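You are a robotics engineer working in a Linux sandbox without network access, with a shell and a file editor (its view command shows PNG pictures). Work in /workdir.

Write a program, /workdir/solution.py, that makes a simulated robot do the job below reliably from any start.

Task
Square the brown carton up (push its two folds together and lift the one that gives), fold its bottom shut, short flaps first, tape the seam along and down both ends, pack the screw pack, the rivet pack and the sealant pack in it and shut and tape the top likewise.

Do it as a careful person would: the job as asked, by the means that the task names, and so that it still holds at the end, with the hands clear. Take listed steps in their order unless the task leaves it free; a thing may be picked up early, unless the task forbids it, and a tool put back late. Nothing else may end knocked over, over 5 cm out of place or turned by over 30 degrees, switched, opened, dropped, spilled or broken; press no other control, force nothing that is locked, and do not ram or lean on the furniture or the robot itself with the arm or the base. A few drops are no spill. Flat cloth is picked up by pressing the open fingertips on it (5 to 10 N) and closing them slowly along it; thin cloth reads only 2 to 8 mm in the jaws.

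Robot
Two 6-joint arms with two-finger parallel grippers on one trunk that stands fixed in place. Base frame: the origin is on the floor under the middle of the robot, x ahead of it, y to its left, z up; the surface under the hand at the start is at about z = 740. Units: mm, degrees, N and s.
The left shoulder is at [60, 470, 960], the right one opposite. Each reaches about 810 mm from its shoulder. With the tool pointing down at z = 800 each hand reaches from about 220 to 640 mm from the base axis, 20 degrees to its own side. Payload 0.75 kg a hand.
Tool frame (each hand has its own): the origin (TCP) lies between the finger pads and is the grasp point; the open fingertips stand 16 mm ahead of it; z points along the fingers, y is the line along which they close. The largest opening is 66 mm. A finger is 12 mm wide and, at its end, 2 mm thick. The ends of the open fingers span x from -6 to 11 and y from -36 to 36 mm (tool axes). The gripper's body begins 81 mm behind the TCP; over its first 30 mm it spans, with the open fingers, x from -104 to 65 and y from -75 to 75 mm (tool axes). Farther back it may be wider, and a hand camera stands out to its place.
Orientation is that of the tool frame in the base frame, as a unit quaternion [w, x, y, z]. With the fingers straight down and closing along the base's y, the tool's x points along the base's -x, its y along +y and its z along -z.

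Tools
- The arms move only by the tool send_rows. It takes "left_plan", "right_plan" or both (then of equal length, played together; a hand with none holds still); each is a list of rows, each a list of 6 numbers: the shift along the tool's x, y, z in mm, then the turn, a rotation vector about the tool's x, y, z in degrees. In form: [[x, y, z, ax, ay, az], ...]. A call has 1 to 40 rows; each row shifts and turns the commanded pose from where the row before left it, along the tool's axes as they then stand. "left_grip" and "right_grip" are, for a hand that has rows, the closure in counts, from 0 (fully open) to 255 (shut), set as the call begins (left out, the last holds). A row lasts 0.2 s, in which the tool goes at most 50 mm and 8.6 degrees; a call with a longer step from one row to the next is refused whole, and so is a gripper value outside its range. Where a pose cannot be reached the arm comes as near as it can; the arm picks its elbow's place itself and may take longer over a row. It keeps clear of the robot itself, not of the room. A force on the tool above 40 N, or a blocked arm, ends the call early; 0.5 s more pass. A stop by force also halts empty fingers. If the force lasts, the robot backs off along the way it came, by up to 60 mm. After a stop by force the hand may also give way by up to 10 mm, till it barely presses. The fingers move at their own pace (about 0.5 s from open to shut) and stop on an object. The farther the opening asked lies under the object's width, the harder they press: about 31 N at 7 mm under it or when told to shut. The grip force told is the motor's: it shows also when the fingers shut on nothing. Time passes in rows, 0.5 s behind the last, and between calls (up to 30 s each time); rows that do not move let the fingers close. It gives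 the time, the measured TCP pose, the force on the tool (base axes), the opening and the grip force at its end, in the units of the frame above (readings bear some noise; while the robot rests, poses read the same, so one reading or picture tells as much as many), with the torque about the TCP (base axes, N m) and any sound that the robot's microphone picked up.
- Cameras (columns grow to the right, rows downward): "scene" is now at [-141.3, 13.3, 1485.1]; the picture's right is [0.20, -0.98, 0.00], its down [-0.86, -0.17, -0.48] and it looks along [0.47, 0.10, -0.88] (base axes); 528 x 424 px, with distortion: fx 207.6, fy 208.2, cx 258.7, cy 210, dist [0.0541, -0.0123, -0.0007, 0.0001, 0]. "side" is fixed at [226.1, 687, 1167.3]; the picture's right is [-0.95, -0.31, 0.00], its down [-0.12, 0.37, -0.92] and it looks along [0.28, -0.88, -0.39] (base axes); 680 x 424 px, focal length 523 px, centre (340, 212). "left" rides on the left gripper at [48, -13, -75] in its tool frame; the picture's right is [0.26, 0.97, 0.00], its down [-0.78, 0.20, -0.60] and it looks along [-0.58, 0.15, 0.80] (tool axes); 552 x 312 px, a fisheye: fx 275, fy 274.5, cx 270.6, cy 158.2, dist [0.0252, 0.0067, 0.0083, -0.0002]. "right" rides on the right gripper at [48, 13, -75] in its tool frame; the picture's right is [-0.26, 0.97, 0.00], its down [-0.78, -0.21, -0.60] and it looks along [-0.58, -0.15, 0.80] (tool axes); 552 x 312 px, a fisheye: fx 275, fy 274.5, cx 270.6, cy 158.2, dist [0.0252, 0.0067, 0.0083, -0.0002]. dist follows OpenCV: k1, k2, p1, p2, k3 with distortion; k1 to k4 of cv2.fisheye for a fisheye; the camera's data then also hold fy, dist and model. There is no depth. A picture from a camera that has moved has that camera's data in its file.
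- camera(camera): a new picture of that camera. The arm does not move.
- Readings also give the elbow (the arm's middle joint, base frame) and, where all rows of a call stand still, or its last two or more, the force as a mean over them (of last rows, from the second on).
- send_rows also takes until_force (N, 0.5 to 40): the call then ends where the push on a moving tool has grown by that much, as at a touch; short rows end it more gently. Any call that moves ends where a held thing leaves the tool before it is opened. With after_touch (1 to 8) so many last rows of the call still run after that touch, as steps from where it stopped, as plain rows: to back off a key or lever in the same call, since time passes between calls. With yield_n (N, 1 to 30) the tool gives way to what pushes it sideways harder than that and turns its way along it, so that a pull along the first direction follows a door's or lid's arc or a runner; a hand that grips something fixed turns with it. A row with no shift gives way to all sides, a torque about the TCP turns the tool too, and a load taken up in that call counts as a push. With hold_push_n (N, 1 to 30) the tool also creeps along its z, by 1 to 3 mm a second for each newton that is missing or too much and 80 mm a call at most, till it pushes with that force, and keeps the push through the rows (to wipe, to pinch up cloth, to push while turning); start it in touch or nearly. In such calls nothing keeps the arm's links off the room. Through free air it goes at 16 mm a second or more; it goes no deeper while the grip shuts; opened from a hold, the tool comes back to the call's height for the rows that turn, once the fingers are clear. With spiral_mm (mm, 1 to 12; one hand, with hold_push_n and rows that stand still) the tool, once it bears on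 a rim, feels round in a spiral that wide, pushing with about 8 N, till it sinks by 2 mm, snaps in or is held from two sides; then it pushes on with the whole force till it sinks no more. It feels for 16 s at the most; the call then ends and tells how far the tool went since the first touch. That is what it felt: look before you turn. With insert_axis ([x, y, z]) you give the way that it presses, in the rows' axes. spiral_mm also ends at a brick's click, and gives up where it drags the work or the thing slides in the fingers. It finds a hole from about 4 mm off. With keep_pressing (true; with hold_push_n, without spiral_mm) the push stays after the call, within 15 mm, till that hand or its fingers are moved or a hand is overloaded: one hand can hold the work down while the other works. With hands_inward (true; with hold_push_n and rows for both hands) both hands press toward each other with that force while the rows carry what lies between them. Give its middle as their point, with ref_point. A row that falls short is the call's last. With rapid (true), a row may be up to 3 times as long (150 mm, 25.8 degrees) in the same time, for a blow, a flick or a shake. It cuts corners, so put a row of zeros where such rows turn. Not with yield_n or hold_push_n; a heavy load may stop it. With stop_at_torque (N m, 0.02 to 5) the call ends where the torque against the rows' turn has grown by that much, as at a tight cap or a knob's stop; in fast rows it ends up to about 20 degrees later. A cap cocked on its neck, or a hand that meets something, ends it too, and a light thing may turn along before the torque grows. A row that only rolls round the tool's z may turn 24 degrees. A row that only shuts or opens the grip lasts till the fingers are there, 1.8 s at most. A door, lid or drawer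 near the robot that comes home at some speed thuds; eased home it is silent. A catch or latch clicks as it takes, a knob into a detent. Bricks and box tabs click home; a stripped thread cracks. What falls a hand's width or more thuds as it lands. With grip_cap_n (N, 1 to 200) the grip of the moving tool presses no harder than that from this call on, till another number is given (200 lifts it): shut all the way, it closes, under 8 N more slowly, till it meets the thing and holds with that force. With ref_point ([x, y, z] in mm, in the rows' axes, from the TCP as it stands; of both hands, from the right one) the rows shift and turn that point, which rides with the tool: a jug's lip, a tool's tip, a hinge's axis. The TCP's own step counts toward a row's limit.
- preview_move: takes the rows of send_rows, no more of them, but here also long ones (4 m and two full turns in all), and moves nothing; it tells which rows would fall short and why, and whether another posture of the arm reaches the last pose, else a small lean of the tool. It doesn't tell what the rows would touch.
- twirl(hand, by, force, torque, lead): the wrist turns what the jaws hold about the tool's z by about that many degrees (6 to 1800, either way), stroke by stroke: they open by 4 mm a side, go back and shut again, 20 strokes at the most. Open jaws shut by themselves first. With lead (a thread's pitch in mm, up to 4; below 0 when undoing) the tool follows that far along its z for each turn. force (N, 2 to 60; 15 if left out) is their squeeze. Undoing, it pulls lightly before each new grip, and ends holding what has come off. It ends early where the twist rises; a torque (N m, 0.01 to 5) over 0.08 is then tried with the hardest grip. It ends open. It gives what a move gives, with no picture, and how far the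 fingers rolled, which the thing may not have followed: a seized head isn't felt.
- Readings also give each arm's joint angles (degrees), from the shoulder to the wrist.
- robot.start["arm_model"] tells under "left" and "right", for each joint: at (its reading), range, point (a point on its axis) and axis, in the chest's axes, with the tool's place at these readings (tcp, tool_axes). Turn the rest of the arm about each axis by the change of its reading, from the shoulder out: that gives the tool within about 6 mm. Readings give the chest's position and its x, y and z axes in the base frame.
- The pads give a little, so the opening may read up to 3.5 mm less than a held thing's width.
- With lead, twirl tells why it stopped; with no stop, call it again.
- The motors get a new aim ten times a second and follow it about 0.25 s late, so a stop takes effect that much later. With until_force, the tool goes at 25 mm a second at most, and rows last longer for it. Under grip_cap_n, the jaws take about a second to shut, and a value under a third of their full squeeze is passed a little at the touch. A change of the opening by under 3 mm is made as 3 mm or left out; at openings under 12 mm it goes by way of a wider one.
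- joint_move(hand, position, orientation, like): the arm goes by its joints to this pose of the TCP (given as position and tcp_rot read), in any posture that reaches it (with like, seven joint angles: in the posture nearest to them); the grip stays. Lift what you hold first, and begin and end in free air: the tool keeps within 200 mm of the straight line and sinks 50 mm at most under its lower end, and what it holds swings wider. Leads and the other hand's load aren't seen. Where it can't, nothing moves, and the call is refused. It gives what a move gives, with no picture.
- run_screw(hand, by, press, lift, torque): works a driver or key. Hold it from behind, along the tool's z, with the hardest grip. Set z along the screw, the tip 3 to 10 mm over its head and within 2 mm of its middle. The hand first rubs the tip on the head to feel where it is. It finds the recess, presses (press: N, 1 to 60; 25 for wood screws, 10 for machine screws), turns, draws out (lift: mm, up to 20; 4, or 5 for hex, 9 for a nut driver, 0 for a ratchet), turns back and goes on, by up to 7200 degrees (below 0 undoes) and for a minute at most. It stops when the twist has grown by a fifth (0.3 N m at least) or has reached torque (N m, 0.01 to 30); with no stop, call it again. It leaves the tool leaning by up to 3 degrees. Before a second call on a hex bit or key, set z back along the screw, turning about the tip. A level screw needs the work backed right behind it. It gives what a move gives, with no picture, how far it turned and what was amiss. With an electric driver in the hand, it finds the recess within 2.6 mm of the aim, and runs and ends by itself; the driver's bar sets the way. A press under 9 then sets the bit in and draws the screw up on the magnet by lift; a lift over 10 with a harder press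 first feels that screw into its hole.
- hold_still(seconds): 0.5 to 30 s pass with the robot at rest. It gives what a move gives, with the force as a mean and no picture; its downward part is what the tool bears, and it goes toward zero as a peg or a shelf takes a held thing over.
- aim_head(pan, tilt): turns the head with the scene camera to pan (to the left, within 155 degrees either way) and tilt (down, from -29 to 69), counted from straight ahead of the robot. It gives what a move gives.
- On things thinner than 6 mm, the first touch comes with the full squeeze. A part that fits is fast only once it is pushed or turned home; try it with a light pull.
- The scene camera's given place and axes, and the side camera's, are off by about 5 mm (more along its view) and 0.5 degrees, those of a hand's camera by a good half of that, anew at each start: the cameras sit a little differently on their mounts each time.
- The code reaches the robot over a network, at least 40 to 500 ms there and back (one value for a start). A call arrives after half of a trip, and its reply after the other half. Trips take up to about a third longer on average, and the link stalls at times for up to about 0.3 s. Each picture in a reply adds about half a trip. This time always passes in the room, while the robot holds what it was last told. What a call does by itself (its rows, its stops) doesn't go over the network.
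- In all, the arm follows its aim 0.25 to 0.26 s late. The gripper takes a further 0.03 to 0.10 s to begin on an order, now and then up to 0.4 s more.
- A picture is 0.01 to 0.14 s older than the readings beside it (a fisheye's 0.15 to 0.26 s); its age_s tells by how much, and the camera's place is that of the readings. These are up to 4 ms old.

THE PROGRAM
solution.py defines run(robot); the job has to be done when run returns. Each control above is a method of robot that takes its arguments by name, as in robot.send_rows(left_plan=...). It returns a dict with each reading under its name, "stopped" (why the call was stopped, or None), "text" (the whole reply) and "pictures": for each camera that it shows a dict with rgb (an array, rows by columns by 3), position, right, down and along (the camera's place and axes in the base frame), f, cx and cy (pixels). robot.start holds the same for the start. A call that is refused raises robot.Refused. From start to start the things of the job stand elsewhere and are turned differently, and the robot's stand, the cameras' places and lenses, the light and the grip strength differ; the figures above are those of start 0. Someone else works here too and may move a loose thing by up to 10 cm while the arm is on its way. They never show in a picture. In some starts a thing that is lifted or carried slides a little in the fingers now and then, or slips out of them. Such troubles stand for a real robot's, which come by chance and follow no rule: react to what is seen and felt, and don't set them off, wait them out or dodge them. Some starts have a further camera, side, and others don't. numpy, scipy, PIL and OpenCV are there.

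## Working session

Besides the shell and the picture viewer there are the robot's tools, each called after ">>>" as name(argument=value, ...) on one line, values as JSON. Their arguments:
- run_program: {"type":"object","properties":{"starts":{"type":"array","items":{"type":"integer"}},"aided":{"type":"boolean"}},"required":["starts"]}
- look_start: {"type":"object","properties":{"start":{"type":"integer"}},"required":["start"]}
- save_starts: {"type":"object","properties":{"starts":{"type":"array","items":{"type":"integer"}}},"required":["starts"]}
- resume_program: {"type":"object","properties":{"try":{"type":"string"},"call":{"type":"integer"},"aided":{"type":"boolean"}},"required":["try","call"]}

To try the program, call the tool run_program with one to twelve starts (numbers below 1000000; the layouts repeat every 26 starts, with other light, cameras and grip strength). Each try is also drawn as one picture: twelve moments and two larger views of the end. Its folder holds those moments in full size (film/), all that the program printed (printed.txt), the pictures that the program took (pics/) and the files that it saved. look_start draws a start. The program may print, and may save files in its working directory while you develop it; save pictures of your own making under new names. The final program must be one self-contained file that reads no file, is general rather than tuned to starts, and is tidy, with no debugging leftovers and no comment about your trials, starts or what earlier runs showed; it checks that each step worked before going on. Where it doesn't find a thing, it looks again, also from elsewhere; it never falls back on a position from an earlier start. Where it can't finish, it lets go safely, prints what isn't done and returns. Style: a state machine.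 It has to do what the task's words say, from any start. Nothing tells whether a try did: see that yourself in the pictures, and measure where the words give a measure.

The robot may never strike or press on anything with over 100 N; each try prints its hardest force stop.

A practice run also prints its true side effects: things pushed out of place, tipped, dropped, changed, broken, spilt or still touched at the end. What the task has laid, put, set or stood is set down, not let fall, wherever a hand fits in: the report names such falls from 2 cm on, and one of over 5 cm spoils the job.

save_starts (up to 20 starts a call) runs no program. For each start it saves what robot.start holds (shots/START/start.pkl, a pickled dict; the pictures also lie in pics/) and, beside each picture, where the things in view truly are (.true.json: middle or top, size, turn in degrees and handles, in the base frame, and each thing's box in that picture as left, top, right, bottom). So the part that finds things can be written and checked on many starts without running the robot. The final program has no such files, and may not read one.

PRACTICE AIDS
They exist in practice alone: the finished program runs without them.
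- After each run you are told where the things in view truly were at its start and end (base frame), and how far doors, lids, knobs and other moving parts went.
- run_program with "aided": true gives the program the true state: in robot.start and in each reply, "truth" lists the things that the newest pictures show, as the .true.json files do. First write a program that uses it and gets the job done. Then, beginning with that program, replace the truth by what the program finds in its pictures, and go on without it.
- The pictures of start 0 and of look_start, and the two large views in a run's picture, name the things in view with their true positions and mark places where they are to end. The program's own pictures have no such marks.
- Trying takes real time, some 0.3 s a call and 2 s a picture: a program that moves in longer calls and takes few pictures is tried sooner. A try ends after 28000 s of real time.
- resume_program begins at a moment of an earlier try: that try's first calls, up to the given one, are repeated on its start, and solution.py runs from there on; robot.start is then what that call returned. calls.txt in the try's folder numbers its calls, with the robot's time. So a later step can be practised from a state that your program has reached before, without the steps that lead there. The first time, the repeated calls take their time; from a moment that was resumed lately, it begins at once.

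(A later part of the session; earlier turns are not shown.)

View /workdir/v/a.png

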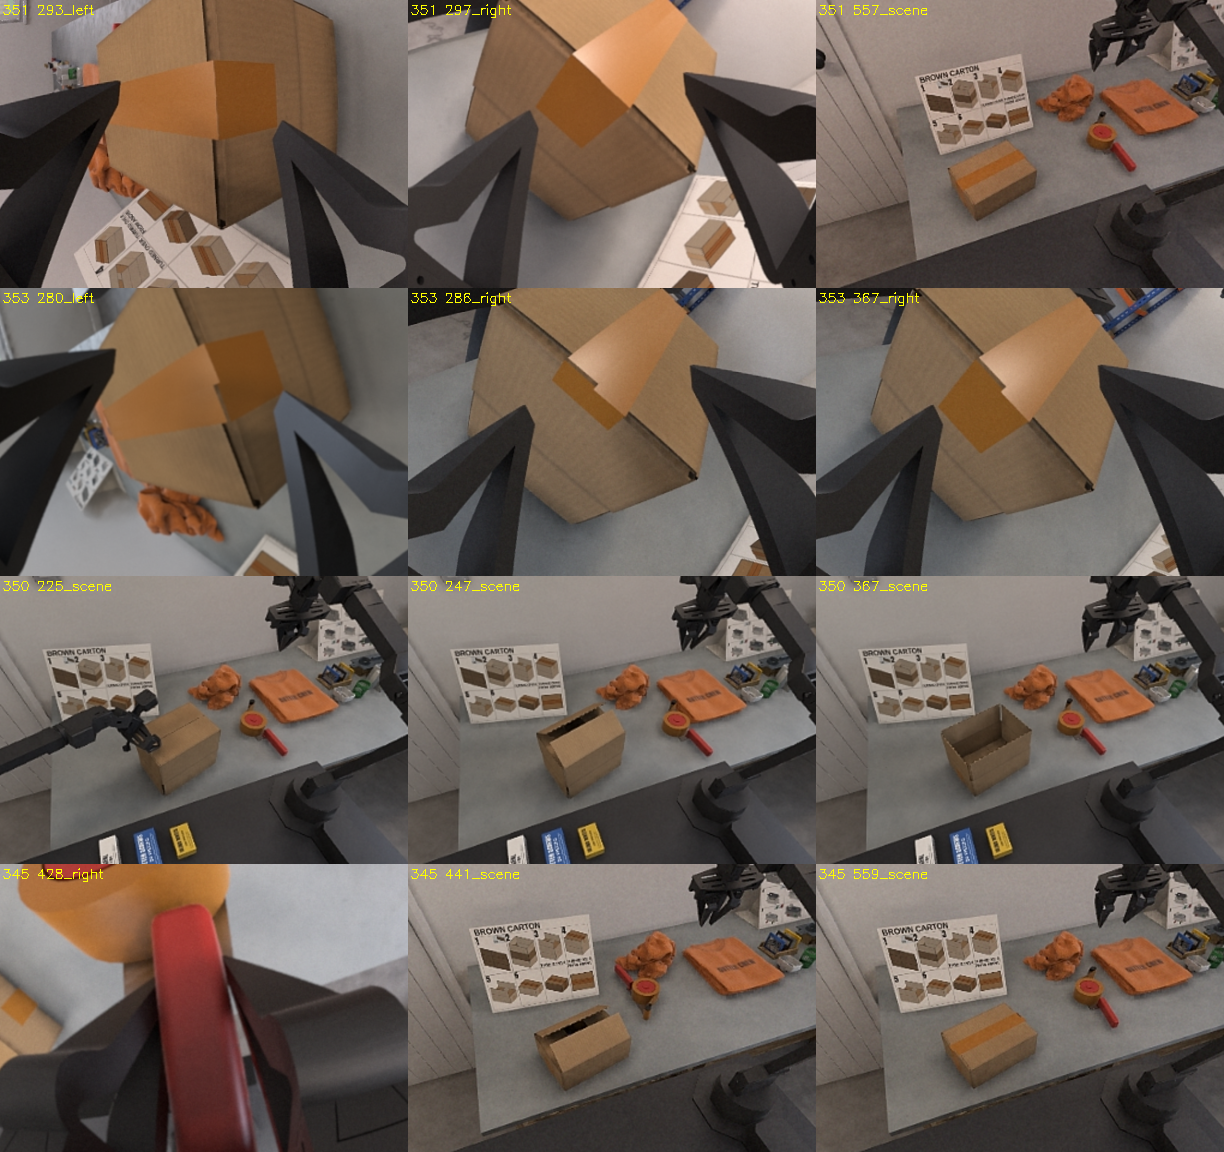

